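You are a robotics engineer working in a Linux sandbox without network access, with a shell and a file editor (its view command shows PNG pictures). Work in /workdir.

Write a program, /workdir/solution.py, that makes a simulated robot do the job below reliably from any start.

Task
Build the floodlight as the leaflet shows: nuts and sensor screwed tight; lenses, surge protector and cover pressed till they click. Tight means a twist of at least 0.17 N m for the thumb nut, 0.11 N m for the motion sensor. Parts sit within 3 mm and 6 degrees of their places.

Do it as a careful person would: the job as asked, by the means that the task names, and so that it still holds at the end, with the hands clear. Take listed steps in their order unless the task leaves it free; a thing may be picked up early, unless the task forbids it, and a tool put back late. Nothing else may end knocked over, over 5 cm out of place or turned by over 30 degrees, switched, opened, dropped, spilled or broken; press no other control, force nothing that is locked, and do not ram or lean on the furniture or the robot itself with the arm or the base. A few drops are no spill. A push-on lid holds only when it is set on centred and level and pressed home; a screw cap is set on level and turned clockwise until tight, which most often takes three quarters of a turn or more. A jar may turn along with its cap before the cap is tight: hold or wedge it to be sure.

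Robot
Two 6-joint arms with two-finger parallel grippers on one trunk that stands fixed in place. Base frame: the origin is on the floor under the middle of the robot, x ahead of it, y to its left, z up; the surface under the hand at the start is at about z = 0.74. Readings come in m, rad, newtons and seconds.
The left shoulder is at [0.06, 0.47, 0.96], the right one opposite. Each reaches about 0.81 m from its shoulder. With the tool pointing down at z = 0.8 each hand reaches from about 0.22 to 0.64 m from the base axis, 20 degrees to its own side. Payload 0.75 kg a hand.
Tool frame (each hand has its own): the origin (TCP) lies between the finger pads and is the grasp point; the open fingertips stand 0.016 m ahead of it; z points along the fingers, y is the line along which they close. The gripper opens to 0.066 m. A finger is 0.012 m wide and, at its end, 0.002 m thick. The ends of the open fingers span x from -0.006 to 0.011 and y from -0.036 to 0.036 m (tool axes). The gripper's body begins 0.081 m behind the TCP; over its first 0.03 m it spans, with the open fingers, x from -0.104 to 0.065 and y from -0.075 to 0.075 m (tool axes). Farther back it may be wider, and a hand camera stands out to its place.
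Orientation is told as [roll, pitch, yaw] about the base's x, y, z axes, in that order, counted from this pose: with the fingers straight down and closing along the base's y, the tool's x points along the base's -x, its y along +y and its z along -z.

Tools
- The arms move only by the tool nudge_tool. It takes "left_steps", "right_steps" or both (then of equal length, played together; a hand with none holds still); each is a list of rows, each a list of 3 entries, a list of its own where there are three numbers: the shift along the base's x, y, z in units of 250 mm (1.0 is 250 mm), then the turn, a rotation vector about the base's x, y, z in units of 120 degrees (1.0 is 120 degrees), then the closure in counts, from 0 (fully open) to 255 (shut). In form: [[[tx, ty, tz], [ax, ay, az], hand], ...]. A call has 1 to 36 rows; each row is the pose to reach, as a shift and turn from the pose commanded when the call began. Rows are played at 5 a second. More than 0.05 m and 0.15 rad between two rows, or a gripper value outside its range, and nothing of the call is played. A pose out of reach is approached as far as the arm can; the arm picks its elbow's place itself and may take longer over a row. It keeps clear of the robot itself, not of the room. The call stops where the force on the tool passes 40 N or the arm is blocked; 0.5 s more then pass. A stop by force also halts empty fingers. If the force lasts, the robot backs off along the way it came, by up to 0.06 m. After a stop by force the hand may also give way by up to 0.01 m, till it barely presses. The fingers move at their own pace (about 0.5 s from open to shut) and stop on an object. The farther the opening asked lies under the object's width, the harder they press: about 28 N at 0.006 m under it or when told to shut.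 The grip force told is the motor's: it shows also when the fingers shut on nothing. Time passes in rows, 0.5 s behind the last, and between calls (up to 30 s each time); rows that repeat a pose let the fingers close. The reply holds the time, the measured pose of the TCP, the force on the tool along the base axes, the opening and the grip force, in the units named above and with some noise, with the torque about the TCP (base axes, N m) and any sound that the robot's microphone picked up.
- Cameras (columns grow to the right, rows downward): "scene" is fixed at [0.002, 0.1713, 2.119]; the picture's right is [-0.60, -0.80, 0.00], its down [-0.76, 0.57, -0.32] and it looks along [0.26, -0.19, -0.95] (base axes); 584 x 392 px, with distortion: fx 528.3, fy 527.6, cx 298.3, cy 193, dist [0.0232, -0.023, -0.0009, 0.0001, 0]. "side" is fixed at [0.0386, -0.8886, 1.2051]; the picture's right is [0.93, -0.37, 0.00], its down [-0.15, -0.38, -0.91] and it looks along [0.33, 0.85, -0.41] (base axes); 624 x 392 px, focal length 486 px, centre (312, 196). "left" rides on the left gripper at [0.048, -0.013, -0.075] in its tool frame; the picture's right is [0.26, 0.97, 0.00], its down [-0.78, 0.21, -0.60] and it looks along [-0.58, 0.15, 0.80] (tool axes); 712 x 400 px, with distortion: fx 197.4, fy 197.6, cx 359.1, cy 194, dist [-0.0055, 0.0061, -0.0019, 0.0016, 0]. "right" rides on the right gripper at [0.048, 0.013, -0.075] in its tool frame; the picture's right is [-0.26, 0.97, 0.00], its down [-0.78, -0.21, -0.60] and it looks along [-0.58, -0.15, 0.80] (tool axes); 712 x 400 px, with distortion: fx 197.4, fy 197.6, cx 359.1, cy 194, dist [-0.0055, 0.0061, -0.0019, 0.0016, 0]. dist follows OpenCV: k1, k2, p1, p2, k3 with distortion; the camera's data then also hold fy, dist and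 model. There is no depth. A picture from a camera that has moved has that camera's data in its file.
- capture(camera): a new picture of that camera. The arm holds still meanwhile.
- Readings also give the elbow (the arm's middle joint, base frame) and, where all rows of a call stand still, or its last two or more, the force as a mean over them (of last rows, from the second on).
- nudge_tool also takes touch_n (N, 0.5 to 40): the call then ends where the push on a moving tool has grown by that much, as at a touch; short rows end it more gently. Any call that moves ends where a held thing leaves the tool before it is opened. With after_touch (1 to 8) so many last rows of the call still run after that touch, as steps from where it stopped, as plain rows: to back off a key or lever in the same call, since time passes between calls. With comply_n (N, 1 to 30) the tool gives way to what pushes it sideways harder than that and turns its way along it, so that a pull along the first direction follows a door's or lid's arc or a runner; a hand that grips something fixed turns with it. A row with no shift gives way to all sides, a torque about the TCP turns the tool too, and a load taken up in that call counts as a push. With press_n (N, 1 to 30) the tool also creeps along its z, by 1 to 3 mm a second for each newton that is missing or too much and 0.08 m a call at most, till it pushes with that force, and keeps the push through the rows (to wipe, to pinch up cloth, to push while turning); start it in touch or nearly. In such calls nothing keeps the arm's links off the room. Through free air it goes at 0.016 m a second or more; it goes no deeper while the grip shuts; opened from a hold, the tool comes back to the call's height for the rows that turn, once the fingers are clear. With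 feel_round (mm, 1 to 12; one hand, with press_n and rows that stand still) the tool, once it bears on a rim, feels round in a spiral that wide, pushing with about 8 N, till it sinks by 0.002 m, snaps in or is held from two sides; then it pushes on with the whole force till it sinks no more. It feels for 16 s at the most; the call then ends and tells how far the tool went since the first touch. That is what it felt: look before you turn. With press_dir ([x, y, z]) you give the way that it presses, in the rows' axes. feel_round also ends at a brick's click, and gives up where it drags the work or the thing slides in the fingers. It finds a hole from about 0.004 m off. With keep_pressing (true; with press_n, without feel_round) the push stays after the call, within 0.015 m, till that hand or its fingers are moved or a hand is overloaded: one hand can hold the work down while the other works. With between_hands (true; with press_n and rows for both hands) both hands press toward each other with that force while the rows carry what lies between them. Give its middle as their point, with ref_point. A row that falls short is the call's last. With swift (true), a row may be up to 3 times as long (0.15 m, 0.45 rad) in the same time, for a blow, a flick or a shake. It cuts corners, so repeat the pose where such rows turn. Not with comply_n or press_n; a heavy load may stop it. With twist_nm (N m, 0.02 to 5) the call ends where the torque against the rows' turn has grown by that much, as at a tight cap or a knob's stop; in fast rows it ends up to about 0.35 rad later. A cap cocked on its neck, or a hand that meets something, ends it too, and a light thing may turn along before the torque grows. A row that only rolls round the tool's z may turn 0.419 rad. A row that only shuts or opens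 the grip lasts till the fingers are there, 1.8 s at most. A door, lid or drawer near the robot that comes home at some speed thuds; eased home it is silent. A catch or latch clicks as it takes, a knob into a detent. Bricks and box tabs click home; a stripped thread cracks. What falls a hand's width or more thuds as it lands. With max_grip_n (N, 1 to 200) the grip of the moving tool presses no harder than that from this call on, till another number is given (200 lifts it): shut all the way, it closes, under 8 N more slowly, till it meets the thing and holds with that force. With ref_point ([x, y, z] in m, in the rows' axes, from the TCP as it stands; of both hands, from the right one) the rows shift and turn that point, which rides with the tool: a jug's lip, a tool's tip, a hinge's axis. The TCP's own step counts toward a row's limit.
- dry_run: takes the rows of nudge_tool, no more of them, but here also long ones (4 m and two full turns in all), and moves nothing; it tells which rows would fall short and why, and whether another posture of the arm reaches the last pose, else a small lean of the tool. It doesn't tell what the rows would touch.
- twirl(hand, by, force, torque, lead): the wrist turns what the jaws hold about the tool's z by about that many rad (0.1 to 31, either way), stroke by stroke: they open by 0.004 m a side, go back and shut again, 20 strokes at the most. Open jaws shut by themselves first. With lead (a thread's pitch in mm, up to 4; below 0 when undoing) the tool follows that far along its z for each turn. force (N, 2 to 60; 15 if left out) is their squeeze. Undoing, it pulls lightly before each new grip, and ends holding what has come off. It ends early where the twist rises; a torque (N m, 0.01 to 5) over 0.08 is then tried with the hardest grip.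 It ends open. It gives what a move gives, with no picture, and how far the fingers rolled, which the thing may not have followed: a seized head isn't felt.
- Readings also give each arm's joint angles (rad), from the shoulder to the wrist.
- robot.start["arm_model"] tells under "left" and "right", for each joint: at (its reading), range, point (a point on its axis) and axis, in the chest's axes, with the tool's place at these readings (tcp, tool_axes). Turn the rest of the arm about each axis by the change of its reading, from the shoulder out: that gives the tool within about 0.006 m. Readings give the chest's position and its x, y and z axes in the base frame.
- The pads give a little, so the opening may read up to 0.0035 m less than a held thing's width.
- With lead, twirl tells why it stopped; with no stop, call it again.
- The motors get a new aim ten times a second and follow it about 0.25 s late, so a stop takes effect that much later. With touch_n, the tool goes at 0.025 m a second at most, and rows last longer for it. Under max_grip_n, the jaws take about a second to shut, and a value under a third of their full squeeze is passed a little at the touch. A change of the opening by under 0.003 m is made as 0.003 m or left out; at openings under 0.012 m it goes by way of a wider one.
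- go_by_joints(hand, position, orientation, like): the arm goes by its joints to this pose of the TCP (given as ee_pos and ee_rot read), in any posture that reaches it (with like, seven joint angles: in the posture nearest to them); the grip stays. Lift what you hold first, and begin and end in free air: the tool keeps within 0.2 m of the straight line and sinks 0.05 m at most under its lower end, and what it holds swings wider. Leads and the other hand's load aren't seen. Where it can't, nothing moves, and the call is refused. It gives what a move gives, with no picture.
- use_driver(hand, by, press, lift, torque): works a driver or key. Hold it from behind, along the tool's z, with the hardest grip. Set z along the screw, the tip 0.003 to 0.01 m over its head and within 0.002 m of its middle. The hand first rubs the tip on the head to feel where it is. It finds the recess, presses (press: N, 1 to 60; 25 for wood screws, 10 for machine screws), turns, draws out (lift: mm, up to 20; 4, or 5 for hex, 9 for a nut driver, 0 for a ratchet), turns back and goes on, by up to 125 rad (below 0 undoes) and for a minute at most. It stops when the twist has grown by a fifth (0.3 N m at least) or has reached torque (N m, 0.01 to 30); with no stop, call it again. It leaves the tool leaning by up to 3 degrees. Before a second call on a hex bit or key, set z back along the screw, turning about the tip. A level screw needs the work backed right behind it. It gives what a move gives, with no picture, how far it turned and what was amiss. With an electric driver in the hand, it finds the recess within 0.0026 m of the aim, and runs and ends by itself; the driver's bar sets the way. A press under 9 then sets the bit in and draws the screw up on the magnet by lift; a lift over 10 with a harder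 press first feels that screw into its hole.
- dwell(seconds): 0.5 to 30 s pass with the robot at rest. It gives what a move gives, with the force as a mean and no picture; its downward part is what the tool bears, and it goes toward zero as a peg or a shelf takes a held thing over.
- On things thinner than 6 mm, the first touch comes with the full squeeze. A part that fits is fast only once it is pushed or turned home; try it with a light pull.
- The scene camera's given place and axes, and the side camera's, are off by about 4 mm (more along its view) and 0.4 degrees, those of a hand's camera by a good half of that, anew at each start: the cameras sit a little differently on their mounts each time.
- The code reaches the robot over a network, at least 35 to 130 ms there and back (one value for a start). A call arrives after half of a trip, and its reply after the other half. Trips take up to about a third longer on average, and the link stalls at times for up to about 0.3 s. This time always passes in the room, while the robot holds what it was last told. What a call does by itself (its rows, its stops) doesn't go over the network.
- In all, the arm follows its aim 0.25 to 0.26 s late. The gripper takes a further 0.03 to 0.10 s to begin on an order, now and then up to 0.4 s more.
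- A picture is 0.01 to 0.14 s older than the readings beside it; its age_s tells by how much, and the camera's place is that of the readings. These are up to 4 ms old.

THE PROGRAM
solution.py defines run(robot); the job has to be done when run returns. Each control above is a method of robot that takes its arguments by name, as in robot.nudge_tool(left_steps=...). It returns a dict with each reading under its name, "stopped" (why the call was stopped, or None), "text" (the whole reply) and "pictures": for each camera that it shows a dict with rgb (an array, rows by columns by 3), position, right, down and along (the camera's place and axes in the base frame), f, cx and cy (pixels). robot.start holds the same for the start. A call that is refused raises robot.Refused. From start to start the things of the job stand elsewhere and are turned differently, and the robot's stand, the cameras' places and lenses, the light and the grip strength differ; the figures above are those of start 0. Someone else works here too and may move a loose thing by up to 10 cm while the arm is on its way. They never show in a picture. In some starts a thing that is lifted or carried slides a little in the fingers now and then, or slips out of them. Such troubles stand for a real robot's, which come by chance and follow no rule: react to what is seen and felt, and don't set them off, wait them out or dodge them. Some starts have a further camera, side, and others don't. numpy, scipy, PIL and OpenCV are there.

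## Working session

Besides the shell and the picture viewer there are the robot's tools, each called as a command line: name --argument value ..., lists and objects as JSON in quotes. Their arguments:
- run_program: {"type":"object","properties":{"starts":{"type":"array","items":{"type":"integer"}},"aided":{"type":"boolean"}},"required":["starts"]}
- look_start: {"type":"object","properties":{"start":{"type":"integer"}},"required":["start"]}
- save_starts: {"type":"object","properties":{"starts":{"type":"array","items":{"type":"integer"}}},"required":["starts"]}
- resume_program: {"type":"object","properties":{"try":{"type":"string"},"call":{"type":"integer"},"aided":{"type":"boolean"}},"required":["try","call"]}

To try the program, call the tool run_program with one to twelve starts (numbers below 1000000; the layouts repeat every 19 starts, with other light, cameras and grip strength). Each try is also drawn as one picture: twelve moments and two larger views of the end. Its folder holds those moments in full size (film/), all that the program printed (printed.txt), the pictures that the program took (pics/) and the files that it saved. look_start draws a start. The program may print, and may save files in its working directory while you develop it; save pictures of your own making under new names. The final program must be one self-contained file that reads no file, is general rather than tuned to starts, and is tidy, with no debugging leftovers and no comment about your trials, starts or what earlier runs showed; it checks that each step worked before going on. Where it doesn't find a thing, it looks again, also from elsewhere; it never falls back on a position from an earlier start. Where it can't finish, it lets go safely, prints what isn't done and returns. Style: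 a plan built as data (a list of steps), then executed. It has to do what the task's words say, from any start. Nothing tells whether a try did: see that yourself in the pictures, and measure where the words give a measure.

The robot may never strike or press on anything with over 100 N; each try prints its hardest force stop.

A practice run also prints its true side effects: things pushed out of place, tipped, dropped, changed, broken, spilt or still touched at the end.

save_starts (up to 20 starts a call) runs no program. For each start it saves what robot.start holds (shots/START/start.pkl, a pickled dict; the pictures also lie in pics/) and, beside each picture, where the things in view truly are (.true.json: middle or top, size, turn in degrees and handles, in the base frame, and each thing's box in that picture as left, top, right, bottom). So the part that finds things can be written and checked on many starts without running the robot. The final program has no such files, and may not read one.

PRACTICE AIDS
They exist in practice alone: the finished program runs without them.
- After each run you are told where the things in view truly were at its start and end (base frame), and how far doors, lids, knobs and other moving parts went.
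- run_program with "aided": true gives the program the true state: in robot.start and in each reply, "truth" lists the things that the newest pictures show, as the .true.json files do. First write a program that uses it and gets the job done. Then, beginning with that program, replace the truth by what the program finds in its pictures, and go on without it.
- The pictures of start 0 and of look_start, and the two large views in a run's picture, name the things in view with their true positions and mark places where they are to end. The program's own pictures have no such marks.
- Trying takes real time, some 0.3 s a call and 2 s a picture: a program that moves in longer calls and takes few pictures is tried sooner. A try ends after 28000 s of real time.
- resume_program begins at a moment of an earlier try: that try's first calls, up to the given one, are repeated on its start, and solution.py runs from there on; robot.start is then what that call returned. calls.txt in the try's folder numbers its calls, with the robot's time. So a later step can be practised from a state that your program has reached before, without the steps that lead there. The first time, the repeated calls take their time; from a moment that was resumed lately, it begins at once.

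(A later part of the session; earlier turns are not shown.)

run_program --starts '[141,142,144,145,146,147,148,149,150,151,152,181]' --aided true

```text
start 141: the program ran to its end; ended at 688 s after 323 calls; force stops 0; side effects: none; picture: runs/042_start141/film.png
truly, at the start (base frame, m): diode board middle [0.392, 0.252, 0.757], turned 0.0 degrees; lens plate middle [0.392, 0.328, 0.759], turned 0.0 degrees; lamp driver middle [0.36, -0.233, 0.751], turned 165.0 degrees; thumb nut middle [0.567, 0.104, 0.746], turned -121.0 degrees; thumb nut middle [0.227, 0.09, 0.746], turned 98.0 degrees; frosted lens middle [0.262, 0.197, 0.749], turned 115.0 degrees; frosted lens middle [0.323, 0.194, 0.749], turned -81.0 degrees; frosted lens middle [0.532, -0.006, 0.749], turned -134.0 degrees; frosted lens middle [0.377, -0.455, 0.749], turned -96.0 degrees; frosted lens middle [0.494, -0.207, 0.749], turned -109.0 degrees; surge protector middle [0.241, -0.359, 0.752], turned -65.0 degrees; gear cover middle [0.491, -0.358, 0.755], turned 164.0 degrees; motion sensor middle [0.339, -0.388, 0.755], turned 73.0 degrees; floodlight body middle [0.422, -0.001, 0.766], turned -90.0 degrees
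truly, at the end (base frame, m): diode board middle [0.386, -0.01, 0.774], turned -90.0 degrees; lens plate middle [0.386, -0.009, 0.779], turned -90.0 degrees; lamp driver middle [0.36, -0.233, 0.751], turned 165.0 degrees; thumb nut middle [0.567, 0.104, 0.746], turned -121.0 degrees; thumb nut middle [0.227, 0.09, 0.746], turned 98.0 degrees; frosted lens middle [0.262, 0.197, 0.749], turned 115.0 degrees; frosted lens middle [0.323, 0.194, 0.749], turned -81.0 degrees; frosted lens middle [0.532, -0.006, 0.749], turned -134.0 degrees; frosted lens middle [0.377, -0.455, 0.749], turned -96.0 degrees; frosted lens middle [0.494, -0.207, 0.749], turned -109.0 degrees; surge protector middle [0.241, -0.359, 0.752], turned -65.0 degrees; gear cover middle [0.491, -0.358, 0.755], turned 164.0 degrees; motion sensor middle [0.339, -0.388, 0.755], turned 73.0 degrees; open polybag middle [0.413, 0.96, 0.779]
n.py", line 1803, in faulty
    if name!='nudge_tool' or not CUR.pop('arm_drop',0): return call(**kw)
                                                               ~~~~^^^^^^
  File "solution.py", line 1709, in call
    o=getattr(s.r,name)(**kw); CUR['calls']+=1; CUR['clock']=o.get('clock',CUR['clock']); CUR['truth']=o.get('truth',CUR['truth'])
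           ~~~~~~~~~~~~^^
Refused: row 1 steps farther than a row can; nothing moved

calls 322 clock 684.3

start 142: the program ran to its end; ended at 340 s after 207 calls; force stops 0; side effects: none; picture: runs/042_start142/film.png
truly, at the start (base frame, m): diode board middle [0.392, 0.352, 0.757], turned 0.0 degrees; lens plate middle [0.392, 0.428, 0.759], turned 0.0 degrees; lamp driver middle [0.3, -0.122, 0.751], turned -45.0 degrees; thumb nut middle [0.237, 0.331, 0.746], turned -44.0 degrees; thumb nut middle [0.549, -0.09, 0.746], turned -89.0 degrees; frosted lens middle [0.248, 0.25, 0.749], turned -136.0 degrees; frosted lens middle [0.265, 0.002, 0.749], turned 116.0 degrees; frosted lens middle [0.437, -0.115, 0.749], turned -105.0 degrees; frosted lens middle [0.378, -0.329, 0.749], turned 88.0 degrees; frosted lens middle [0.549, 0.005, 0.749], turned 133.0 degrees; surge protector middle [0.351, -0.21, 0.752], turned 62.0 degrees; gear cover middle [0.459, -0.21, 0.755], turned -136.0 degrees; motion sensor middle [0.278, -0.28, 0.755], turned -145.0 degrees; floodlight body middle [0.422, 0.099, 0.766], turned -90.0 degrees; leaflet middle [0.711, 0.073, 0.873], turned -81.0 degrees
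truly, at the end (base frame, m): diode board middle [0.386, 0.09, 0.774], turned -90.0 degrees; lens plate middle [0.385, 0.09, 0.779], turned -90.0 degrees; lamp driver middle [0.3, -0.122, 0.751], turned -45.0 degrees; thumb nut middle [0.237, 0.331, 0.746], turned -44.0 degrees; thumb nut middle [0.549, -0.09, 0.746], turned -89.0 degrees; frosted lens middle [0.248, 0.25, 0.749], turned -136.0 degrees; frosted lens middle [0.265, 0.002, 0.749], turned 116.0 degrees; frosted lens middle [0.437, -0.115, 0.749], turned -105.0 degrees; frosted lens middle [0.378, -0.329, 0.749], turned 88.0 degrees; frosted lens middle [0.549, 0.005, 0.749], turned 133.0 degrees; surge protector middle [0.351, -0.21, 0.752], turned 62.0 degrees; gear cover middle [0.459, -0.21, 0.755], turned -136.0 degrees; motion sensor middle [0.46, 0.018, 0.791], turned -40.0 degrees
sensor ([73, -529, 0], 0) True 1
Not done: thumb nut, thumb nut, lens, lens, lens, lens, lens, surge protector, lamp driver, gear cover, motion sensor
calls 207 clock 339.7

start 144: the program ran to its end; ended at 324 s after 203 calls; force stops 0; side effects: none; picture: runs/042_start144/film.png
truly, at the start (base frame, m): diode board middle [0.392, 0.352, 0.757], turned 0.0 degrees; lens plate middle [0.392, 0.428, 0.759], turned 0.0 degrees; lamp driver middle [0.412, -0.141, 0.751], turned -142.0 degrees; thumb nut middle [0.271, 0.046, 0.746], turned -122.0 degrees; thumb nut middle [0.283, 0.196, 0.746], turned 54.0 degrees; frosted lens middle [0.336, -0.133, 0.749], turned 12.0 degrees; frosted lens middle [0.251, -0.101, 0.749], turned 152.0 degrees; frosted lens middle [0.567, 0.021, 0.749], turned -70.0 degrees; frosted lens middle [0.232, -0.044, 0.749], turned -82.0 degrees; frosted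 lens middle [0.302, -0.071, 0.749], turned -170.0 degrees; surge protector middle [0.427, -0.226, 0.752], turned 105.0 degrees; gear cover middle [0.529, -0.261, 0.755], turned 4.0 degrees; motion sensor middle [0.335, -0.361, 0.755], turned -139.0 degrees; floodlight body middle [0.422, 0.099, 0.766], turned -90.0 degrees; leaflet middle [0.749, 0.053, 0.873], turned -92.0 degrees
truly, at the end (base frame, m): diode board middle [0.385, 0.09, 0.774], turned -90.0 degrees; lens plate middle [0.385, 0.09, 0.779], turned -90.0 degrees; lamp driver middle [0.412, -0.141, 0.751], turned -142.0 degrees; thumb nut middle [0.271, 0.046, 0.746], turned -122.0 degrees; thumb nut middle [0.283, 0.196, 0.746], turned 54.0 degrees; frosted lens middle [0.336, -0.133, 0.749], turned 12.0 degrees; frosted lens middle [0.251, -0.101, 0.749], turned 152.0 degrees; frosted lens middle [0.567, 0.021, 0.749], turned -70.0 degrees; frosted lens middle [0.232, -0.044, 0.749], turned -82.0 degrees; frosted lens middle [0.302, -0.071, 0.749], turned -170.0 degrees; surge protector middle [0.427, -0.226, 0.752], turned 105.0 degrees; gear cover middle [0.529, -0.261, 0.755], turned 4.0 degrees; motion sensor middle [0.46, 0.018, 0.791], turned -93.0 degrees
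sensor ([-156, -407, 0], 0) True 1
Not done: thumb nut, thumb nut, lens, lens, lens, lens, lens, surge protector, lamp driver, gear cover, motion sensor
calls 203 clock 323.5

start 145: the program ran to its end; ended at 814 s after 285 calls; force stops 0; side effects: none; picture: runs/042_start145/film.png
truly, at the start (base frame, m): diode board middle [0.342, 0.202, 0.757], turned 0.0 degrees; lens plate middle [0.34, 0.269, 0.759], turned 4.0 degrees; lamp driver middle [0.534, -0.103, 0.751], turned 6.0 degrees; thumb nut middle [0.248, 0.033, 0.746], turned 36.0 degrees; thumb nut middle [0.209, 0.097, 0.746], turned 82.0 degrees; frosted lens middle [0.227, -0.238, 0.749], turned 132.0 degrees; frosted lens middle [0.53, -0.016, 0.749], turned 154.0 degrees; frosted lens middle [0.262, -0.362, 0.749], turned -145.0 degrees; frosted lens middle [0.443, -0.306, 0.749], turned -38.0 degrees; frosted lens middle [0.283, -0.485, 0.749], turned -138.0 degrees; surge protector middle [0.342, -0.329, 0.752], turned 171.0 degrees; gear cover middle [0.413, -0.419, 0.755], turned 93.0 degrees; motion sensor middle [0.537, -0.281, 0.755], turned -60.0 degrees; floodlight body middle [0.372, -0.051, 0.766], turned -90.0 degrees; leaflet middle [0.697, -0.072, 0.873], turned -91.0 degrees
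truly, at the end (base frame, m): diode board middle [0.363, -0.055, 0.771], turned -90.0 degrees; lens plate middle [0.34, 0.269, 0.759], turned 4.0 degrees; lamp driver middle [0.534, -0.103, 0.751], turned 6.0 degrees; thumb nut middle [0.248, 0.033, 0.746], turned 36.0 degrees; thumb nut middle [0.209, 0.097, 0.746], turned 82.0 degrees; frosted lens middle [0.227, -0.238, 0.749], turned 132.0 degrees; frosted lens middle [0.53, -0.016, 0.749], turned 154.0 degrees; frosted lens middle [0.262, -0.362, 0.749], turned -145.0 degrees; frosted lens middle [0.443, -0.306, 0.749], turned -38.0 degrees; frosted lens middle [0.283, -0.485, 0.749], turned -138.0 degrees; surge protector middle [0.342, -0.329, 0.752], turned 171.0 degrees; gear cover middle [0.413, -0.419, 0.755], turned 93.0 degrees; motion sensor middle [0.41, -0.132, 0.791], turned 40.0 degrees; open polybag middle [0.363, 0.91, 0.779]
FAILED diode board ([-9, 5, 23], 17)
sensor ([156, -233, 0], 0) True 0
Not done: lens plate, thumb nut, thumb nut, lens, lens, lens, lens, lens, surge protector, lamp driver, gear cover, motion sensor
calls 285 clock 813.7

start 146: the program ran to its end; ended at 361 s after 197 calls; force stops 0; side effects: none; picture: runs/042_start146/film.png
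truly, at the start (base frame, m): diode board middle [0.392, 0.252, 0.757], turned 0.0 degrees; lens plate middle [0.392, 0.328, 0.759], turned 0.0 degrees; lamp driver middle [0.261, -0.177, 0.751], turned 61.0 degrees; thumb nut middle [0.423, 0.195, 0.746], turned 34.0 degrees; thumb nut middle [0.493, -0.211, 0.746], turned -79.0 degrees; frosted lens middle [0.258, -0.041, 0.749], turned 178.0 degrees; frosted lens middle [0.286, 0.005, 0.749], turned 56.0 degrees; frosted lens middle [0.573, 0.02, 0.749], turned 83.0 degrees; frosted lens middle [0.281, -0.282, 0.749], turned -125.0 degrees; frosted lens middle [0.353, -0.223, 0.749], turned -21.0 degrees; surge protector middle [0.273, -0.428, 0.752], turned -112.0 degrees; gear cover middle [0.475, -0.382, 0.755], turned 30.0 degrees; motion sensor middle [0.513, -0.292, 0.755], turned -170.0 degrees; floodlight body middle [0.422, -0.001, 0.766], turned -90.0 degrees; leaflet middle [0.725, -0.087, 0.873], turned -96.0 degrees
truly, at the end (base frame, m): diode board middle [0.385, -0.011, 0.774], turned -90.0 degrees; lens plate middle [0.385, -0.011, 0.779], turned -90.0 degrees; lamp driver middle [0.261, -0.177, 0.751], turned 61.0 degrees; thumb nut middle [0.423, 0.195, 0.746], turned 34.0 degrees; thumb nut middle [0.493, -0.211, 0.746], turned -79.0 degrees; frosted lens middle [0.258, -0.041, 0.749], turned 178.0 degrees; frosted lens middle [0.286, 0.005, 0.749], turned 56.0 degrees; frosted lens middle [0.573, 0.02, 0.749], turned 83.0 degrees; frosted lens middle [0.281, -0.282, 0.749], turned -125.0 degrees; frosted lens middle [0.353, -0.223, 0.749], turned -21.0 degrees; surge protector middle [0.273, -0.428, 0.752], turned -112.0 degrees; gear cover middle [0.475, -0.382, 0.755], turned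 30.0 degrees; motion sensor middle [0.46, -0.082, 0.791], turned -63.0 degrees; open polybag middle [0.413, 0.96, 0.779]
sensor ([47, -270, -13], 127) True 1
Not done: thumb nut, thumb nut, lens, lens, lens, lens, lens, surge protector, lamp driver, gear cover, motion sensor
calls 197 clock 360.6

start 147: the program ran to its end; ended at 475 s after 292 calls; force stops 0; side effects: none; picture: runs/042_start147/film.png
truly, at the start (base frame, m): diode board middle [0.392, 0.302, 0.757], turned 0.0 degrees; lens plate middle [0.392, 0.378, 0.759], turned 0.0 degrees; lamp driver middle [0.475, -0.429, 0.751], turned -160.0 degrees; thumb nut middle [0.24, -0.037, 0.746], turned 91.0 degrees; thumb nut middle [0.447, -0.213, 0.746], turned 147.0 degrees; frosted lens middle [0.379, -0.27, 0.749], turned -162.0 degrees; frosted lens middle [0.25, 0.217, 0.749], turned 24.0 degrees; frosted lens middle [0.551, -0.028, 0.749], turned -178.0 degrees; frosted lens middle [0.315, -0.257, 0.749], turned 74.0 degrees; frosted lens middle [0.303, -0.069, 0.749], turned 96.0 degrees; surge protector middle [0.296, -0.204, 0.752], turned 76.0 degrees; gear cover middle [0.377, -0.374, 0.755], turned -92.0 degrees; motion sensor middle [0.614, -0.207, 0.755], turned 170.0 degrees; floodlight body middle [0.422, 0.049, 0.766], turned -90.0 degrees; leaflet middle [0.7, 0.107, 0.873], turned -90.0 degrees
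truly, at the end (base frame, m): diode board middle [0.385, 0.04, 0.774], turned -90.0 degrees; lens plate middle [0.385, 0.04, 0.779], turned -90.0 degrees; lamp driver middle [0.475, -0.429, 0.751], turned -160.0 degrees; thumb nut middle [0.24, -0.037, 0.746], turned 91.0 degrees; thumb nut middle [0.447, -0.213, 0.746], turned 147.0 degrees; frosted lens middle [0.379, -0.27, 0.749], turned -162.0 degrees; frosted lens middle [0.25, 0.217, 0.749], turned 24.0 degrees; frosted lens middle [0.551, -0.028, 0.749], turned -178.0 degrees; frosted lens middle [0.315, -0.257, 0.749], turned 74.0 degrees; frosted lens middle [0.303, -0.069, 0.749], turned 96.0 degrees; surge protector middle [0.296, -0.204, 0.752], turned 76.0 degrees; gear cover middle [0.377, -0.374, 0.755], turned -92.0 degrees; motion sensor middle [0.46, -0.032, 0.791], turned -145.0 degrees
sensor ([253, -193, 0], 0) True 1
Not done: thumb nut, thumb nut, lens, lens, lens, lens, lens, surge protector, lamp driver, gear cover, motion sensor
calls 292 clock 475.2

start 148: the program ran to its end; ended at 462 s after 305 calls; force stops 0; side effects: none; picture: runs/042_start148/film.png
truly, at the start (base frame, m): diode board middle [0.395, 0.358, 0.757], turned 4.0 degrees; lens plate middle [0.392, 0.428, 0.759], turned 0.0 degrees; lamp driver middle [0.562, -0.097, 0.751], turned -136.0 degrees; thumb nut middle [0.264, 0.297, 0.746], turned 90.0 degrees; thumb nut middle [0.253, 0.181, 0.746], turned 78.0 degrees; frosted lens middle [0.272, 0.047, 0.749], turned -103.0 degrees; frosted lens middle [0.298, 0.202, 0.749], turned -176.0 degrees; frosted lens middle [0.287, -0.195, 0.749], turned 9.0 degrees; frosted lens middle [0.334, -0.387, 0.749], turned 31.0 degrees; frosted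 lens middle [0.257, -0.268, 0.749], turned -67.0 degrees; surge protector middle [0.462, -0.154, 0.752], turned 97.0 degrees; gear cover middle [0.458, -0.279, 0.755], turned 71.0 degrees; motion sensor middle [0.4, -0.16, 0.755], turned -131.0 degrees; floodlight body middle [0.422, 0.099, 0.766], turned -90.0 degrees
truly, at the end (base frame, m): diode board middle [0.385, 0.09, 0.774], turned -90.0 degrees; lens plate middle [0.384, 0.09, 0.779], turned -90.0 degrees; lamp driver middle [0.562, -0.097, 0.751], turned -136.0 degrees; thumb nut middle [0.264, 0.297, 0.746], turned 90.0 degrees; thumb nut middle [0.253, 0.181, 0.746], turned 78.0 degrees; frosted lens middle [0.272, 0.047, 0.749], turned -103.0 degrees; frosted lens middle [0.298, 0.202, 0.749], turned -176.0 degrees; frosted lens middle [0.287, -0.195, 0.749], turned 9.0 degrees; frosted lens middle [0.334, -0.387, 0.749], turned 31.0 degrees; frosted lens middle [0.257, -0.268, 0.749], turned -67.0 degrees; surge protector middle [0.462, -0.154, 0.752], turned 97.0 degrees; gear cover middle [0.458, -0.279, 0.755], turned 71.0 degrees; motion sensor middle [0.361, -0.107, 0.754], turned -42.0 degrees; floodlight body middle [0.422, 0.099, 0.766], turned -90.0 degrees; leaflet middle [0.741, -0.005, 0.873], turned -97.0 degrees
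sensor ([-36, 30, 36], 0) False 0
Not done: thumb nut, thumb nut, lens, lens, lens, lens, lens, surge protector, lamp driver, gear cover, motion sensor
calls 291 clock 461.6

start 149: the program ran to its end; ended at 258 s after 166 calls; force stops 0; side effects: flood sensor is still touched; picture: runs/042_start149/film.png
truly, at the start (base frame, m): diode board middle [0.392, 0.202, 0.757], turned 0.0 degrees; lens plate middle [0.392, 0.278, 0.759], turned 0.0 degrees; lamp driver middle [0.33, -0.336, 0.751], turned -30.0 degrees; thumb nut middle [0.238, -0.004, 0.746], turned -59.0 degrees; thumb nut middle [0.243, 0.084, 0.746], turned -31.0 degrees; frosted lens middle [0.242, -0.103, 0.749], turned -107.0 degrees; frosted lens middle [0.231, -0.188, 0.749], turned 54.0 degrees; frosted lens middle [0.613, -0.379, 0.749], turned 149.0 degrees; frosted lens middle [0.306, -0.031, 0.749], turned 113.0 degrees; frosted lens middle [0.483, -0.354, 0.749], turned 93.0 degrees; surge protector middle [0.253, -0.366, 0.752], turned -103.0 degrees; gear cover middle [0.558, -0.275, 0.755], turned -167.0 degrees; motion sensor middle [0.425, -0.276, 0.755], turned -40.0 degrees; floodlight body middle [0.422, -0.051, 0.766], turned -90.0 degrees; leaflet middle [0.761, -0.064, 0.873], turned -87.0 degrees
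truly, at the end (base frame, m): diode board middle [0.384, -0.06, 0.774], turned -90.0 degrees; lens plate middle [0.384, -0.061, 0.779], turned -90.0 degrees; lamp driver middle [0.33, -0.336, 0.751], turned -30.0 degrees; thumb nut middle [0.238, -0.004, 0.746], turned -59.0 degrees; thumb nut middle [0.243, 0.084, 0.746], turned -31.0 degrees; frosted lens middle [0.242, -0.103, 0.749], turned -107.0 degrees; frosted lens middle [0.231, -0.188, 0.749], turned 54.0 degrees; frosted lens middle [0.613, -0.379, 0.749], turned 149.0 degrees; frosted lens middle [0.306, -0.031, 0.749], turned 113.0 degrees; frosted lens middle [0.483, -0.354, 0.749], turned 93.0 degrees; surge protector middle [0.253, -0.366, 0.752], turned -103.0 degrees; gear cover middle [0.558, -0.275, 0.755], turned -167.0 degrees; motion sensor middle [0.425, -0.277, 0.755], turned -40.0 degrees; floodlight body middle [0.422, -0.051, 0.766], turned -90.0 degrees; leaflet middle [0.761, -0.064, 0.873], turned -87.0 degrees; open polybag middle [0.413, 0.91, 0.779]
n.py", line 1803, in faulty
    if name!='nudge_tool' or not CUR.pop('arm_drop',0): return call(**kw)
                                                               ~~~~^^^^^^
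  File "solution.py", line 1709, in call
    o=getattr(s.r,name)(**kw); CUR['calls']+=1; CUR['clock']=o.get('clock',CUR['clock']); CUR['truth']=o.get('truth',CUR['truth'])
           ~~~~~~~~~~~~^^
Refused: row 4 steps farther than a row can; nothing moved

calls 165 clock 258.4

start 150: the program ran to its end; ended at 358 s after 208 calls; force stops 0; side effects: none; picture: runs/042_start150/film.png
truly, at the start (base frame, m): diode board middle [0.392, 0.252, 0.757], turned 0.0 degrees; lens plate middle [0.395, 0.32, 0.759], turned -5.0 degrees; lamp driver middle [0.474, -0.37, 0.751], turned -28.0 degrees; thumb nut middle [0.266, 0.179, 0.746], turned 75.0 degrees; thumb nut middle [0.287, -0.225, 0.746], turned -115.0 degrees; frosted lens middle [0.571, -0.189, 0.749], turned 47.0 degrees; frosted lens middle [0.242, 0.05, 0.749], turned -93.0 degrees; frosted lens middle [0.312, -0.04, 0.749], turned 60.0 degrees; frosted lens middle [0.286, -0.346, 0.749], turned 70.0 degrees; frosted lens middle [0.609, -0.239, 0.749], turned -2.0 degrees; surge protector middle [0.241, -0.08, 0.752], turned 53.0 degrees; gear cover middle [0.437, -0.252, 0.755], turned 79.0 degrees; motion sensor middle [0.348, -0.221, 0.755], turned -78.0 degrees; floodlight body middle [0.422, -0.001, 0.766], turned -90.0 degrees; leaflet middle [0.7, 0.056, 0.873], turned -88.0 degrees
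truly, at the end (base frame, m): diode board middle [0.384, -0.011, 0.774], turned -90.0 degrees; lens plate middle [0.385, -0.011, 0.779], turned 90.0 degrees; lamp driver middle [0.474, -0.37, 0.751], turned -28.0 degrees; thumb nut middle [0.266, 0.179, 0.746], turned 75.0 degrees; thumb nut middle [0.287, -0.225, 0.746], turned -115.0 degrees; frosted lens middle [0.571, -0.189, 0.749], turned 47.0 degrees; frosted lens middle [0.242, 0.05, 0.749], turned -93.0 degrees; frosted lens middle [0.312, -0.04, 0.749], turned 60.0 degrees; frosted lens middle [0.286, -0.346, 0.749], turned 70.0 degrees; frosted lens middle [0.609, -0.239, 0.749], turned -2.0 degrees; surge protector middle [0.241, -0.08, 0.752], turned 53.0 degrees; gear cover middle [0.437, -0.252, 0.755], turned 79.0 degrees; motion sensor middle [0.459, -0.082, 0.791], turned 15.0 degrees
sensor ([-58, -426, -11], 127) True 1
Not done: thumb nut, thumb nut, lens, lens, lens, lens, lens, surge protector, lamp driver, gear cover, motion sensor
calls 208 clock 357.5

start 151: the program ran to its end; ended at 546 s after 304 calls; force stops 0; side effects: none; picture: runs/042_start151/film.png
truly, at the start (base frame, m): diode board middle [0.392, 0.352, 0.757], turned 0.0 degrees; lens plate middle [0.392, 0.428, 0.759], turned 0.0 degrees; lamp driver middle [0.385, -0.189, 0.751], turned 97.0 degrees; thumb nut middle [0.568, 0.111, 0.746], turned 148.0 degrees; thumb nut middle [0.236, 0.254, 0.746], turned 103.0 degrees; frosted lens middle [0.273, 0.009, 0.749], turned 125.0 degrees; frosted lens middle [0.567, -0.043, 0.749], turned -71.0 degrees; frosted lens middle [0.239, -0.093, 0.749], turned 176.0 degrees; frosted lens middle [0.267, -0.159, 0.749], turned 151.0 degrees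; frosted lens middle [0.554, -0.099, 0.749], turned -93.0 degrees; surge protector middle [0.419, -0.257, 0.752], turned -115.0 degrees; gear cover middle [0.534, -0.155, 0.755], turned -176.0 degrees; motion sensor middle [0.402, -0.33, 0.755], turned 41.0 degrees; floodlight body middle [0.422, 0.099, 0.766], turned -90.0 degrees; leaflet middle [0.726, 0.124, 0.873], turned -82.0 degrees
truly, at the end (base frame, m): diode board middle [0.386, 0.089, 0.774], turned -90.0 degrees; lens plate middle [0.386, 0.089, 0.779], turned -90.0 degrees; lamp driver middle [0.385, -0.189, 0.751], turned 97.0 degrees; thumb nut middle [0.568, 0.111, 0.746], turned 148.0 degrees; thumb nut middle [0.236, 0.254, 0.746], turned 103.0 degrees; frosted lens middle [0.273, 0.009, 0.749], turned 125.0 degrees; frosted lens middle [0.567, -0.043, 0.749], turned -71.0 degrees; frosted lens middle [0.239, -0.093, 0.749], turned 176.0 degrees; frosted lens middle [0.267, -0.159, 0.749], turned 151.0 degrees; frosted lens middle [0.554, -0.099, 0.749], turned -93.0 degrees; surge protector middle [0.419, -0.257, 0.752], turned -115.0 degrees; gear cover middle [0.534, -0.155, 0.755], turned -176.0 degrees; motion sensor middle [0.46, 0.018, 0.791], turned 167.0 degrees
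sensor ([59, -567, -13], 127) True 1
Not done: thumb nut, thumb nut, lens, lens, lens, lens, lens, surge protector, lamp driver, gear cover, motion sensor
calls 304 clock 545.9

start 152: the program ran to its end; ended at 275 s after 132 calls; force stops 0; side effects: none; picture: runs/042_start152/film.png
truly, at the start (base frame, m): diode board middle [0.392, 0.252, 0.757], turned 0.0 degrees; lens plate middle [0.392, 0.328, 0.759], turned 0.0 degrees; lamp driver middle [0.348, -0.447, 0.751], turned 45.0 degrees; thumb nut middle [0.241, 0.001, 0.746], turned -111.0 degrees; thumb nut middle [0.553, 0.067, 0.746], turned -136.0 degrees; frosted lens middle [0.288, 0.159, 0.749], turned 27.0 degrees; frosted lens middle [0.382, -0.37, 0.749], turned 159.0 degrees; frosted lens middle [0.254, -0.408, 0.749], turned 67.0 degrees; frosted lens middle [0.257, -0.066, 0.749], turned 4.0 degrees; frosted lens middle [0.431, -0.465, 0.749], turned -112.0 degrees; surge protector middle [0.591, -0.383, 0.752], turned -111.0 degrees; gear cover middle [0.347, -0.283, 0.755], turned 158.0 degrees; motion sensor middle [0.638, -0.2, 0.755], turned 79.0 degrees; floodlight body middle [0.422, -0.001, 0.766], turned -90.0 degrees; leaflet middle [0.712, 0.074, 0.873], turned -91.0 degrees
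truly, at the end (base frame, m): diode board middle [0.415, 0.014, 0.772], turned -89.0 degrees; lens plate middle [0.392, 0.328, 0.759], turned 0.0 degrees; lamp driver middle [0.348, -0.447, 0.751], turned 45.0 degrees; thumb nut middle [0.241, 0.001, 0.746], turned -111.0 degrees; thumb nut middle [0.553, 0.067, 0.746], turned -136.0 degrees; frosted lens middle [0.288, 0.159, 0.749], turned 27.0 degrees; frosted lens middle [0.382, -0.37, 0.749], turned 159.0 degrees; frosted lens middle [0.254, -0.408, 0.749], turned 67.0 degrees; frosted lens middle [0.257, -0.066, 0.749], turned 4.0 degrees; frosted lens middle [0.431, -0.465, 0.749], turned -112.0 degrees; surge protector middle [0.598, -0.383, 0.752], turned -111.0 degrees; gear cover middle [0.347, -0.283, 0.755], turned 158.0 degrees; motion sensor middle [0.46, -0.082, 0.791], turned 60.0 degrees; open polybag middle [0.412, 0.96, 0.779]
FAILED diode board ([-7, 24, 26], 10)
sensor ([150, -354, 0], 0) True 0
Not done: lens plate, thumb nut, thumb nut, lens, lens, lens, lens, lens, surge protector, lamp driver, gear cover, motion sensor
calls 132 clock 275.0

start 181: the program ran to its end; ended at 402 s after 243 calls; force stops 0; side effects: none; picture: runs/042_start181/film.png
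truly, at the start (base frame, m): diode board middle [0.392, 0.152, 0.757], turned 0.0 degrees; lens plate middle [0.392, 0.228, 0.759], turned 0.0 degrees; lamp driver middle [0.387, -0.337, 0.751], turned -96.0 degrees; thumb nut middle [0.49, 0.095, 0.746], turned 151.0 degrees; thumb nut middle [0.244, 0.033, 0.746], turned -37.0 degrees; frosted lens middle [0.542, -0.094, 0.749], turned -22.0 degrees; frosted lens middle [0.233, -0.07, 0.749], turned 133.0 degrees; frosted lens middle [0.257, -0.145, 0.749], turned -25.0 degrees; frosted lens middle [0.504, -0.294, 0.749], turned 20.0 degrees; frosted lens middle [0.229, -0.211, 0.749], turned -152.0 degrees; surge protector middle [0.261, -0.491, 0.752], turned 148.0 degrees; gear cover middle [0.475, -0.485, 0.755], turned 111.0 degrees; motion sensor middle [0.511, -0.37, 0.755], turned -165.0 degrees; floodlight body middle [0.422, -0.101, 0.766], turned -90.0 degrees
truly, at the end (base frame, m): diode board middle [0.385, -0.109, 0.774], turned -90.0 degrees; lens plate middle [0.385, -0.11, 0.779], turned -90.0 degrees; lamp driver middle [0.387, -0.337, 0.751], turned -96.0 degrees; thumb nut middle [0.49, 0.095, 0.746], turned 151.0 degrees; thumb nut middle [0.244, 0.033, 0.746], turned -37.0 degrees; frosted lens middle [0.542, -0.094, 0.749], turned -22.0 degrees; frosted lens middle [0.233, -0.07, 0.749], turned 133.0 degrees; frosted lens middle [0.257, -0.145, 0.749], turned -25.0 degrees; frosted lens middle [0.504, -0.294, 0.749], turned 20.0 degrees; frosted lens middle [0.229, -0.211, 0.749], turned -152.0 degrees; surge protector middle [0.261, -0.491, 0.752], turned 148.0 degrees; gear cover middle [0.475, -0.485, 0.755], turned 111.0 degrees; motion sensor middle [0.46, -0.182, 0.791],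 turned -5.0 degrees
sensor ([-117, -179, -7], 110) True 1
Not done: thumb nut, thumb nut, lens, lens, lens, lens, lens, surge protector, lamp driver, gear cover, motion sensor
calls 243 clock 402.0
```

```bash
cd /workdir && for s in 145 152; do echo "=== $s"; ./lg 042_start$s 0 12 ' mv | st | open |fit body' | head -48; done; echo; tail -32 runs/042_start149/log.txt | head -14 | cut -c1-200; ./lg 042_start148 12 13 'xxx' | head -40
```

```text
=== 145
 29 56.9 STEP 0 diode board
 32 62.3 SURVEY 13 of 13 [] body [374.4 -58.3 0.1] []
 32 62.3 PICK diode board [344. 204. 756.] tilt 0 left lean 8 yaw -0.00 cost 2.46
 34 67.7 fit board/0 0.99 [0.4 1.1 0.5 0.1 -0. 0.2]
 34 67.7 found 0.99 [345.1 203.6 756.5] slant 0 true [-0.7 0.1 -0.5 0. 0. ]
 36 69.6 fit board/0 0.99 [-0.3 0.5 -0.4 0.3 -0. -0. ]
 36 69.6 found 0.99 [345.5 203.9 756.1] slant 0 true [-1.1 -0.2 -0.1 0. 0. ]
 42 80.5 DROP at row 20 of 21
 43 81.2 TROUBLE the left arm has dropped it
 49 90.1 LANDED ([-9, 5, 23], 17)
 49 90.1 SURVEY 13 of 13 [] body [374.4 -58.3 0.1] []
 49 90.1 PICK diode board [368. -51. 768.] tilt 16 right lean 16 yaw 90.00 cost 98.67
 51 100.6 fit board/0 0.78 [-2.6 -2.3 -0.2 0.1 -15.8 0.1]
 51 100.6 found 0.82 [365.3 -54. 767. ] slant 0 true [0. 0.7 2.5 17. -90. ]
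 51 100.6 PICK diode board [365. -54. 767.] tilt 0 right lean 0 yaw 90.14 cost 141.98
 53 106.3 fit board/0 0.76 [-0.7 1.3 1.8 0. 0. -0.2]
 53 106.3 found 0.70 [364.7 -53.1 770.4] slant 16 true [0.3 -0.2 -0.8 17. -90. ]
 53 106.3 PICK diode board [365. -53. 770.] tilt 16 right lean 17 yaw 90.08 cost 18.83
 55 111.7 fit board/0 0.81 [0.7 0. -1.4 0. -16.2 -0. ]
 55 111.7 found 0.81 [365. -53.1 768.8] slant 0 true [0.4 -0.2 0.7 17. -90. ]
 55 111.7 PICK diode board [365. -53. 769.] tilt 0 right lean 0 yaw 90.07 cost 119.13
 57 117.3 fit board/0 0.75 [-0.5 0.4 0.2 0. 0. -0.1]
 57 117.3 found 0.71 [365.4 -52.7 771.3] slant 18 true [-0.5 -0.5 -1.7 17. -90. ]
 57 117.3 PICK diode board [365. -53. 771.] tilt 18 right lean 18 yaw 89.96 cost 18.75
 59 123.0 fit board/0 0.81 [0.8 -0.4 -2.4 0. -17.9 0.1]
 59 123.0 found 0.81 [365.5 -53.2 768.8] slant 0 true [-0.1 -0.1 0.7 17. -90. ]
 59 123.0 PICK diode board [365. -53. 769.] tilt 0 right lean 0 yaw 90.06 cost 120.26
 61 128.7 fit board/0 0.76 [-1.1 0.2 -0.1 0. 0. -0.1]
 61 128.7 found 0.75 [364.9 -53.3 769.5] slant 18 true [0.1 -0. 0.1 17. -90. ]
 61 128.7 PICK diode board [365. -53. 770.] tilt 18 right lean 18 yaw 90.16 cost 98.82
 63 136.5 fit board/0 0.80 [0.7 0.2 -0.6 0.1 -17.7 -0.1]
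 63 136.5 found 0.84 [365.5 -53.8 766.9] slant 0 true [-0.1 0.5 2.6 17. -90. ]
 63 136.5 PICK diode board [365. -54. 767.] tilt 0 right lean 0 yaw 90.14 cost 143.14
 65 143.5 fit board/0 0.75 [-1.3 1.1 2. 0. 0. -0.1]
 65 143.5 found 0.76 [365.2 -52.8 771.2] slant 18 true [-0.2 -0.5 -1.6 17. -90. ]
 65 143.5 PICK diode board [365. -53. 771.] tilt 18 right lean 18 yaw 89.96 cost 20.12
 67 150.0 fit board/0 0.81 [0.6 -0.2 -2. 0. -18.3 0.1]
 67 150.0 found 0.81 [365.1 -53. 769.1] slant 0 true [0.3 -0.3 0.4 17. -90. ]
 67 150.0 PICK diode board [365. -53. 769.] tilt 0 right lean 0 yaw 90.07 cost 115.43
 69 156.7 fit board/0 0.75 [-0.8 0.3 -0.4 -0. 0. -0.1]
 69 156.7 found 0.76 [364.8 -53. 770.2] slant 18 true [0.1 -0.3 -0.6 17. -90. ]
 69 156.7 PICK diode board [365. -53. 770.] tilt 18 right lean 18 yaw 90.13 cost 95.16
 71 163.4 fit board/0 0.82 [0.6 -0.3 -1. 0.1 -17.7 -0.1]
 71 163.4 found 0.82 [365.1 -53.3 769. ] slant 0 true [0.3 0. 0.5 17. -90. ]
 71 163.4 PICK diode board [365. -53. 769.] tilt 0 right lean 0 yaw 90.05 cost 115.87
 73 169.9 fit board/0 0.75 [-0.9 0.3 -0.2 0. 0. -0.1]
 73 169.9 found 0.76 [365.3 -52.9 771. ] slant 18 true [-0.4 -0.4 -1.4 17. -90. ]
 73 169.9 PICK diode board [365. -53. 771.] tilt 18 right lean 18 yaw 89.92 cost 92.59
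=== 152
 29 57.6 STEP 0 diode board
 32 62.9 SURVEY 13 of 13 [] body [426. -12.8 -0.2] []
 32 62.9 PICK diode board [396. 248. 756.] tilt 0 left lean 4 yaw -0.00 cost 1.31
 34 68.3 fit board/0 0.99 [-1. -0.6 -0.5 0. -0. -0.3]
 34 68.3 found 0.99 [395.4 249. 755.5] slant 0 true [0.6 0.2 0.5 0. 0. ]
 36 70.2 fit board/0 0.99 [0.2 0.5 -0.3 0.1 -0.1 -0. ]
 36 70.2 found 0.99 [395.9 248.8 755.2] slant 0 true [0.1 0.4 0.8 0. 0. ]
 42 80.4 DROP at row 18 of 22
 43 81.2 TROUBLE the left arm has dropped it
 49 90.2 LANDED ([-7, 24, 26], 10)
 49 90.2 SURVEY 13 of 13 [] body [426. -12.8 -0.2] []
 49 90.2 TROUBLE no hand can take the diode board to its seat
 50 90.2 SURVEY 13 of 13 [] body [426. -12.8 -0.2] []
 50 90.2 TROUBLE no hand can take the diode board to its seat
 51 90.2 SURVEY 13 of 13 [] body [426. -12.8 -0.2] []
 51 90.2 TROUBLE no hand can take the diode board to its seat
 78 169.7 TROUBLE no diode board is found
 81 181.2 SURVEY 13 of 13 [] body [426. -12.8 -0.2] []
 81 181.2 TROUBLE no hand can take the diode board to its seat
 82 181.2 SURVEY 13 of 13 [] body [426. -12.8 -0.2] []
 82 181.2 TROUBLE no hand can take the diode board to its seat
 82 181.2 DONE diode board true [30. 23.9 -2.5 10. -89. ]
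 82 181.2 RESULT 0 board ([-7, 24, 26], 10) FAILED 7
 83 181.2 SURVEY 12 of 12 [] body [426. -12.8 -0.2] []
 83 181.2 PICK motion sensor [640. -202. 740.] tilt 0 right lean 38 yaw 45.00 cost 8.52
 85 205.9 fit sensor/0 0.95 [0.6 3.7 0.5 0. 0. 0. ]
 85 205.9 found 0.95 [643. -199.8 740.5] slant 0 true [-1. -3.1 -0.5 0. 79. ]
 87 207.3 fit sensor/0 0.92 [0.1 0.2 0.5 0.1 0. -0. ]
 87 207.3 found 0.92 [643.2 -199.7 741. ] slant 0 true [-1.2 -3.1 -1. 0. 79. ]
 97 217.2 LEFT 1.45

  File "solution.py", line 1692, in run
    if not job.carry_out(step):
           ~~~~~~~~~~~~~^^^^^^
  File "solution.py", line 1853, in _some
    fit=j.visit(thing,a,False); thing.pose=fit.pose; j.origin=a; j.pick(thing,fit,a.hold); j.bring(raised(b.frame,25)); j.release()
                                                                                           ~~~~~~~^^^^^^^^^^^^^^^^^^^^
  File "solution.py", line 1728, in g
    r=f(self,*a,**k)
  File "solution.py", line 1502, in bring
    self.arm.move(*way, goal, step=23, rest=1)
    ~~~~~~~~~~~~~^^^^^^^^^^^^^^^^^^^^^^^^^^^^^
  File "solution.py", line 1728, in g
    r=f(self,*a,**k)
  File "solution.py", line 682, in move
 288 457.5 STEP 12 sensor
 289 458.5 st 0 [0.9 9.5 -1.4 1.6] e [-1 19 3 14 3 -8] F [1 4 -2]
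 290 459.9 open (46.6,) 46.40 0.10
 291 461.6 mv r [372. -114. 883.] miss [-1.4 -0.6 -1. 0. 0.4 0.2] e [-1 24 22 4 -7 -2]
 291 461.6 RESULT 12 sensor ([-36, 30, 36], 0) FAILED 0
```

```bash
cd /workdir; diff -r src src_041 | head -80; for s in 141 148 149; do echo == $s; grep -n "^ *[0-9]" runs/042_start$s/log.txt | tail -14 | sed -e 's/  */ /g' | cut -c1-200; tail -5 runs/042_start$s/calls.txt | cut -c1-200; done
```

```text
diff -r src/b_shapes.py src_041/b_shapes.py
145c145
<     """Points on the gripper's body, on the outside of the fingers, and all over the way that their tips close."""
---
>     """Points on the outside of the fingers and on the gripper's body."""
148,149d147
<     tips = [(-3 + 0.56 * n, opening / 2 + 3 - 1.6 * (n % 6), FINGER_REACH) for n in range(24)]
<     tips += [(x, opening / 2 + y, FINGER_REACH - 3) for x in (-6, 13) for y in (-4, 0)]
153c151
<     points = np.array([(x, side * y, z, 1) for x, y, z in fingers + tips + housing for side in (-1, 1)])
---
>     points = np.array([(x, side * y, z, 1) for x, y, z in fingers + housing for side in (-1, 1)])
diff -r src/e_plan.py src_041/e_plan.py
13d12
<     tilts: tuple = (0, 90, 180)     # the degrees at which it may be set down on the way to being upright again
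78c77
< SENSOR = Kind("motion sensor", SENSOR_LOOKS, (32, 32, 29), 4.5, ROUND, tilts=(0, 35),
---
> SENSOR = Kind("motion sensor", SENSOR_LOOKS, (32, 32, 29), 4.5, ROUND,
diff -r src/g_job.py src_041/g_job.py
188d187
<         self.tried = []         # where the fingers have already gone for this step's part
204d202
<         repeats = sum(np.linalg.norm(tools[:, :3, 3] - point, axis=1) < 12 for point in self.tried[-3:])
208c206
<                  + 15 * repeats + self.variety * self.random.random(len(tools)))
---
>                  + self.variety * self.random.random(len(tools)))
220,223d217
<     def suits(self, approach, thing):
<         """Whether an approach is about as good as it seemed before the part was seen from close by."""
<         return self.approaches(approach.arm, thing, thing.pose, [approach.hold])[0].cost < approach.cost + 20
< 
251,253c245
<             count, margin = (4, 90) if tumbled else (10, 40)
<             stops = self.table.free_spots(thing, self.arms, count)
<             stops += [spot for arm in self.arms for spot in self.table.free_spots(thing, [arm], 4, margin)]
---
>             stops = self.table.free_spots(thing, self.arms, 10)
255c247,248
<                 stops = [stance for spot in stops for stance in kind.stances(spot, kind.tilts, 4)]
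---
>                 stops = stops[:4] + [spot for arm in self.arms for spot in self.table.free_spots(thing, [arm], 4, 90)]
>                 stops = [stance for spot in stops for stance in kind.stances(spot, (0, 90, 180), 4)]
537c530
<             if not (near(fit.pose, start.frame, 12, 10 * DEG) and self.planner.suits(start, thing)):
---
>             if not near(fit.pose, start.frame, 12, 10 * DEG):
544d536
<             self.planner.tried.append(carry(fit.pose, start.hold[:3, 3]))
686d677
<         self.planner.tried = []
== 141
433: 315 674.5 st 1 [ 0.1 0.3 2.3 -0.1] e [-1 -1 12 1 1 0] F [-3 -4 9] z 36.6 true [ -0.6 -0.2 -0.6 1. -90. ]
434: 315 674.5 LEFT 0.60
435: 316 675.6 st 0 [-0. 0.2 -0. 0. ] e [ 0 15 12 -1 -3 2] F [7 9 1]
436: 317 676.8 open (46.9,) 46.90 0.00
437: 318 678.6 mv r [386. -14. 835.] miss [ 1. -0. -2.4 -0. 0. 0. ] e [-2 41 12 0 -1 -2]
438: 319 678.6 fit body 0.88 [-0.3 -0. 0.2 0.1 0.5 0.1]
439: 319 678.6 fit plate/0 0.92 [-0.1 1. -0.4 0.1 0. -0.3]
440: 319 678.6 DONE lens plate true [ 0.1 1.2 0. 0. -90. ]
441: 319 678.6 RESULT 1 plate ([-34, 23, 36], 0) ok 4
442: 320 683.5 mv r [ 297. -598. 1014.] miss [-3.5 2. 3.6 -0.4 -0.6 0. ] e [ 3 0 14 -2 2 1]
443: 322 684.3 fit body 0.61 [-0.4 0.5 -0. -0. -0. -0.2]
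444: 322 684.3 SURVEY 11 of 11 [] body [421.8 -14.4 -0.2] []
445: 322 684.3 PICK motion sensor [ 336. -390. 740.] tilt 0 right lean 38 yaw 90.00 cost 10.54
446: 322 684.3 Traceback (most recent call last):
318 678.6 s nudge_tool
319 678.7 s capture
320 683.5 s nudge_tool
321 684.3 s go_by_joints
322 684.5 s capture
== 148
364: 281 445.1 st 1 [0.8 0.8 2.6 0.3] e [ 1 -2 9 0 2 -5] F [1 2 8]
365: 282 445.9 st 4 [0.9 0.9 2.6 0.3] e [ 1 -8 8 1 5 -5] F [-9 -9 14]
366: 282 445.9 LEFT 1.87
367: 283 446.9 st 0 [-0.2 -0. 0.2 -0.4] e [ 1 17 6 0 -1 3] F [-3 -2 1]
368: 284 448.2 open (0,) 30.50 32.80
369: 285 452.8 mv r [ 371. -127. 793.] miss [ 0.1 0.6 0.2 0.1 0.1 -0.3] e [ 0 6 10 8 3 -3]
370: 286 453.5 st 0 [0.1 1.2 0.3 0.2] e [ 0 11 8 9 1 -8] F [-2 -3 1]
371: 287 455.7 open (38.5,) 38.60 0.00
372: 288 457.5 mv r [ 371. -124. 839.] miss [0.6 2. 0.8 0.4 0. 0.3] e [-1 26 2 -3 -6 0]
373: 288 457.5 STEP 12 sensor
374: 289 458.5 st 0 [ 0.9 9.5 -1.4 1.6] e [-1 19 3 14 3 -8] F [ 1 4 -2]
375: 290 459.9 open (46.6,) 46.40 0.10
376: 291 461.6 mv r [ 372. -114. 883.] miss [-1.4 -0.6 -1. 0. 0.4 0.2] e [-1 24 22 4 -7 -2]
377: 291 461.6 RESULT 12 sensor ([-36, 30, 36], 0) FAILED 0
287 455.7 s nudge_tool
288 457.5 s nudge_tool
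289 458.5 s nudge_tool
290 459.9 s nudge_tool
291 461.6 s nudge_tool
== 149
199: 154 248.0 found 1.00 [ 423.7 -283.3 738.1] slant 0 true [ 3.3 2. 1.9 0. -40. ]
200: 155 249.5 mv r [ 432. -277. 762.] miss [-0.9 0.8 0.3 0.1 -0.1 0.1] e [ 2 1 22 1 -5 -1]
201: 156 250.3 st [0.1 0.9 0.4 0.1] e [ 2 9 13 3 2 -4] F [-14 -7 4]
202: 157 251.1 st 0 [ 1.6 0.8 -1.3 -0.3] e [ 2 13 14 3 -5 2] F [4 3 0]
203: 158 251.8 st [ 1.9 1.4 -1. -0.1] e [ 2 14 14 3 -15 4] F [ 3 2 -1]
204: 159 252.6 st [ 0.5 0.3 0.6 -0.1] e [ 2 15 12 3 -12 5] F [ 1 2 -1]
205: 160 253.4 st 0 [ 0. -0.1 -0. 0. ] e [ 2 15 13 3 -11 5] F [ 2 0 -2]
206: 161 254.5 st 1 [ 0.4 -0.1 4.5 -0. ] e [ 1 1 12 3 -3 2] F [-6 -4 6]
207: 162 255.2 st 1 [0.6 0. 4.4 0.3] e [ 2 -4 11 2 5 -4] F [-13 -7 12]
208: 163 256.0 st 4 [ 0.8 -0. 4.1 0.8] e [ 1 -6 5 2 18 -15] F [-4 -3 16]
209: 163 256.0 LEFT 2.89
210: 164 257.0 st 0 [-0.1 -0.1 0.2 -0.3] e [ 1 13 8 2 -2 -8] F [-4 -2 3]
211: 165 258.4 open (0,) 30.80 32.90
212: 165 258.4 Traceback (most recent call last):
161 254.5 s nudge_tool
162 255.2 s nudge_tool
163 256.0 s nudge_tool
164 257.0 s nudge_tool
165 258.4 s nudge_tool
```

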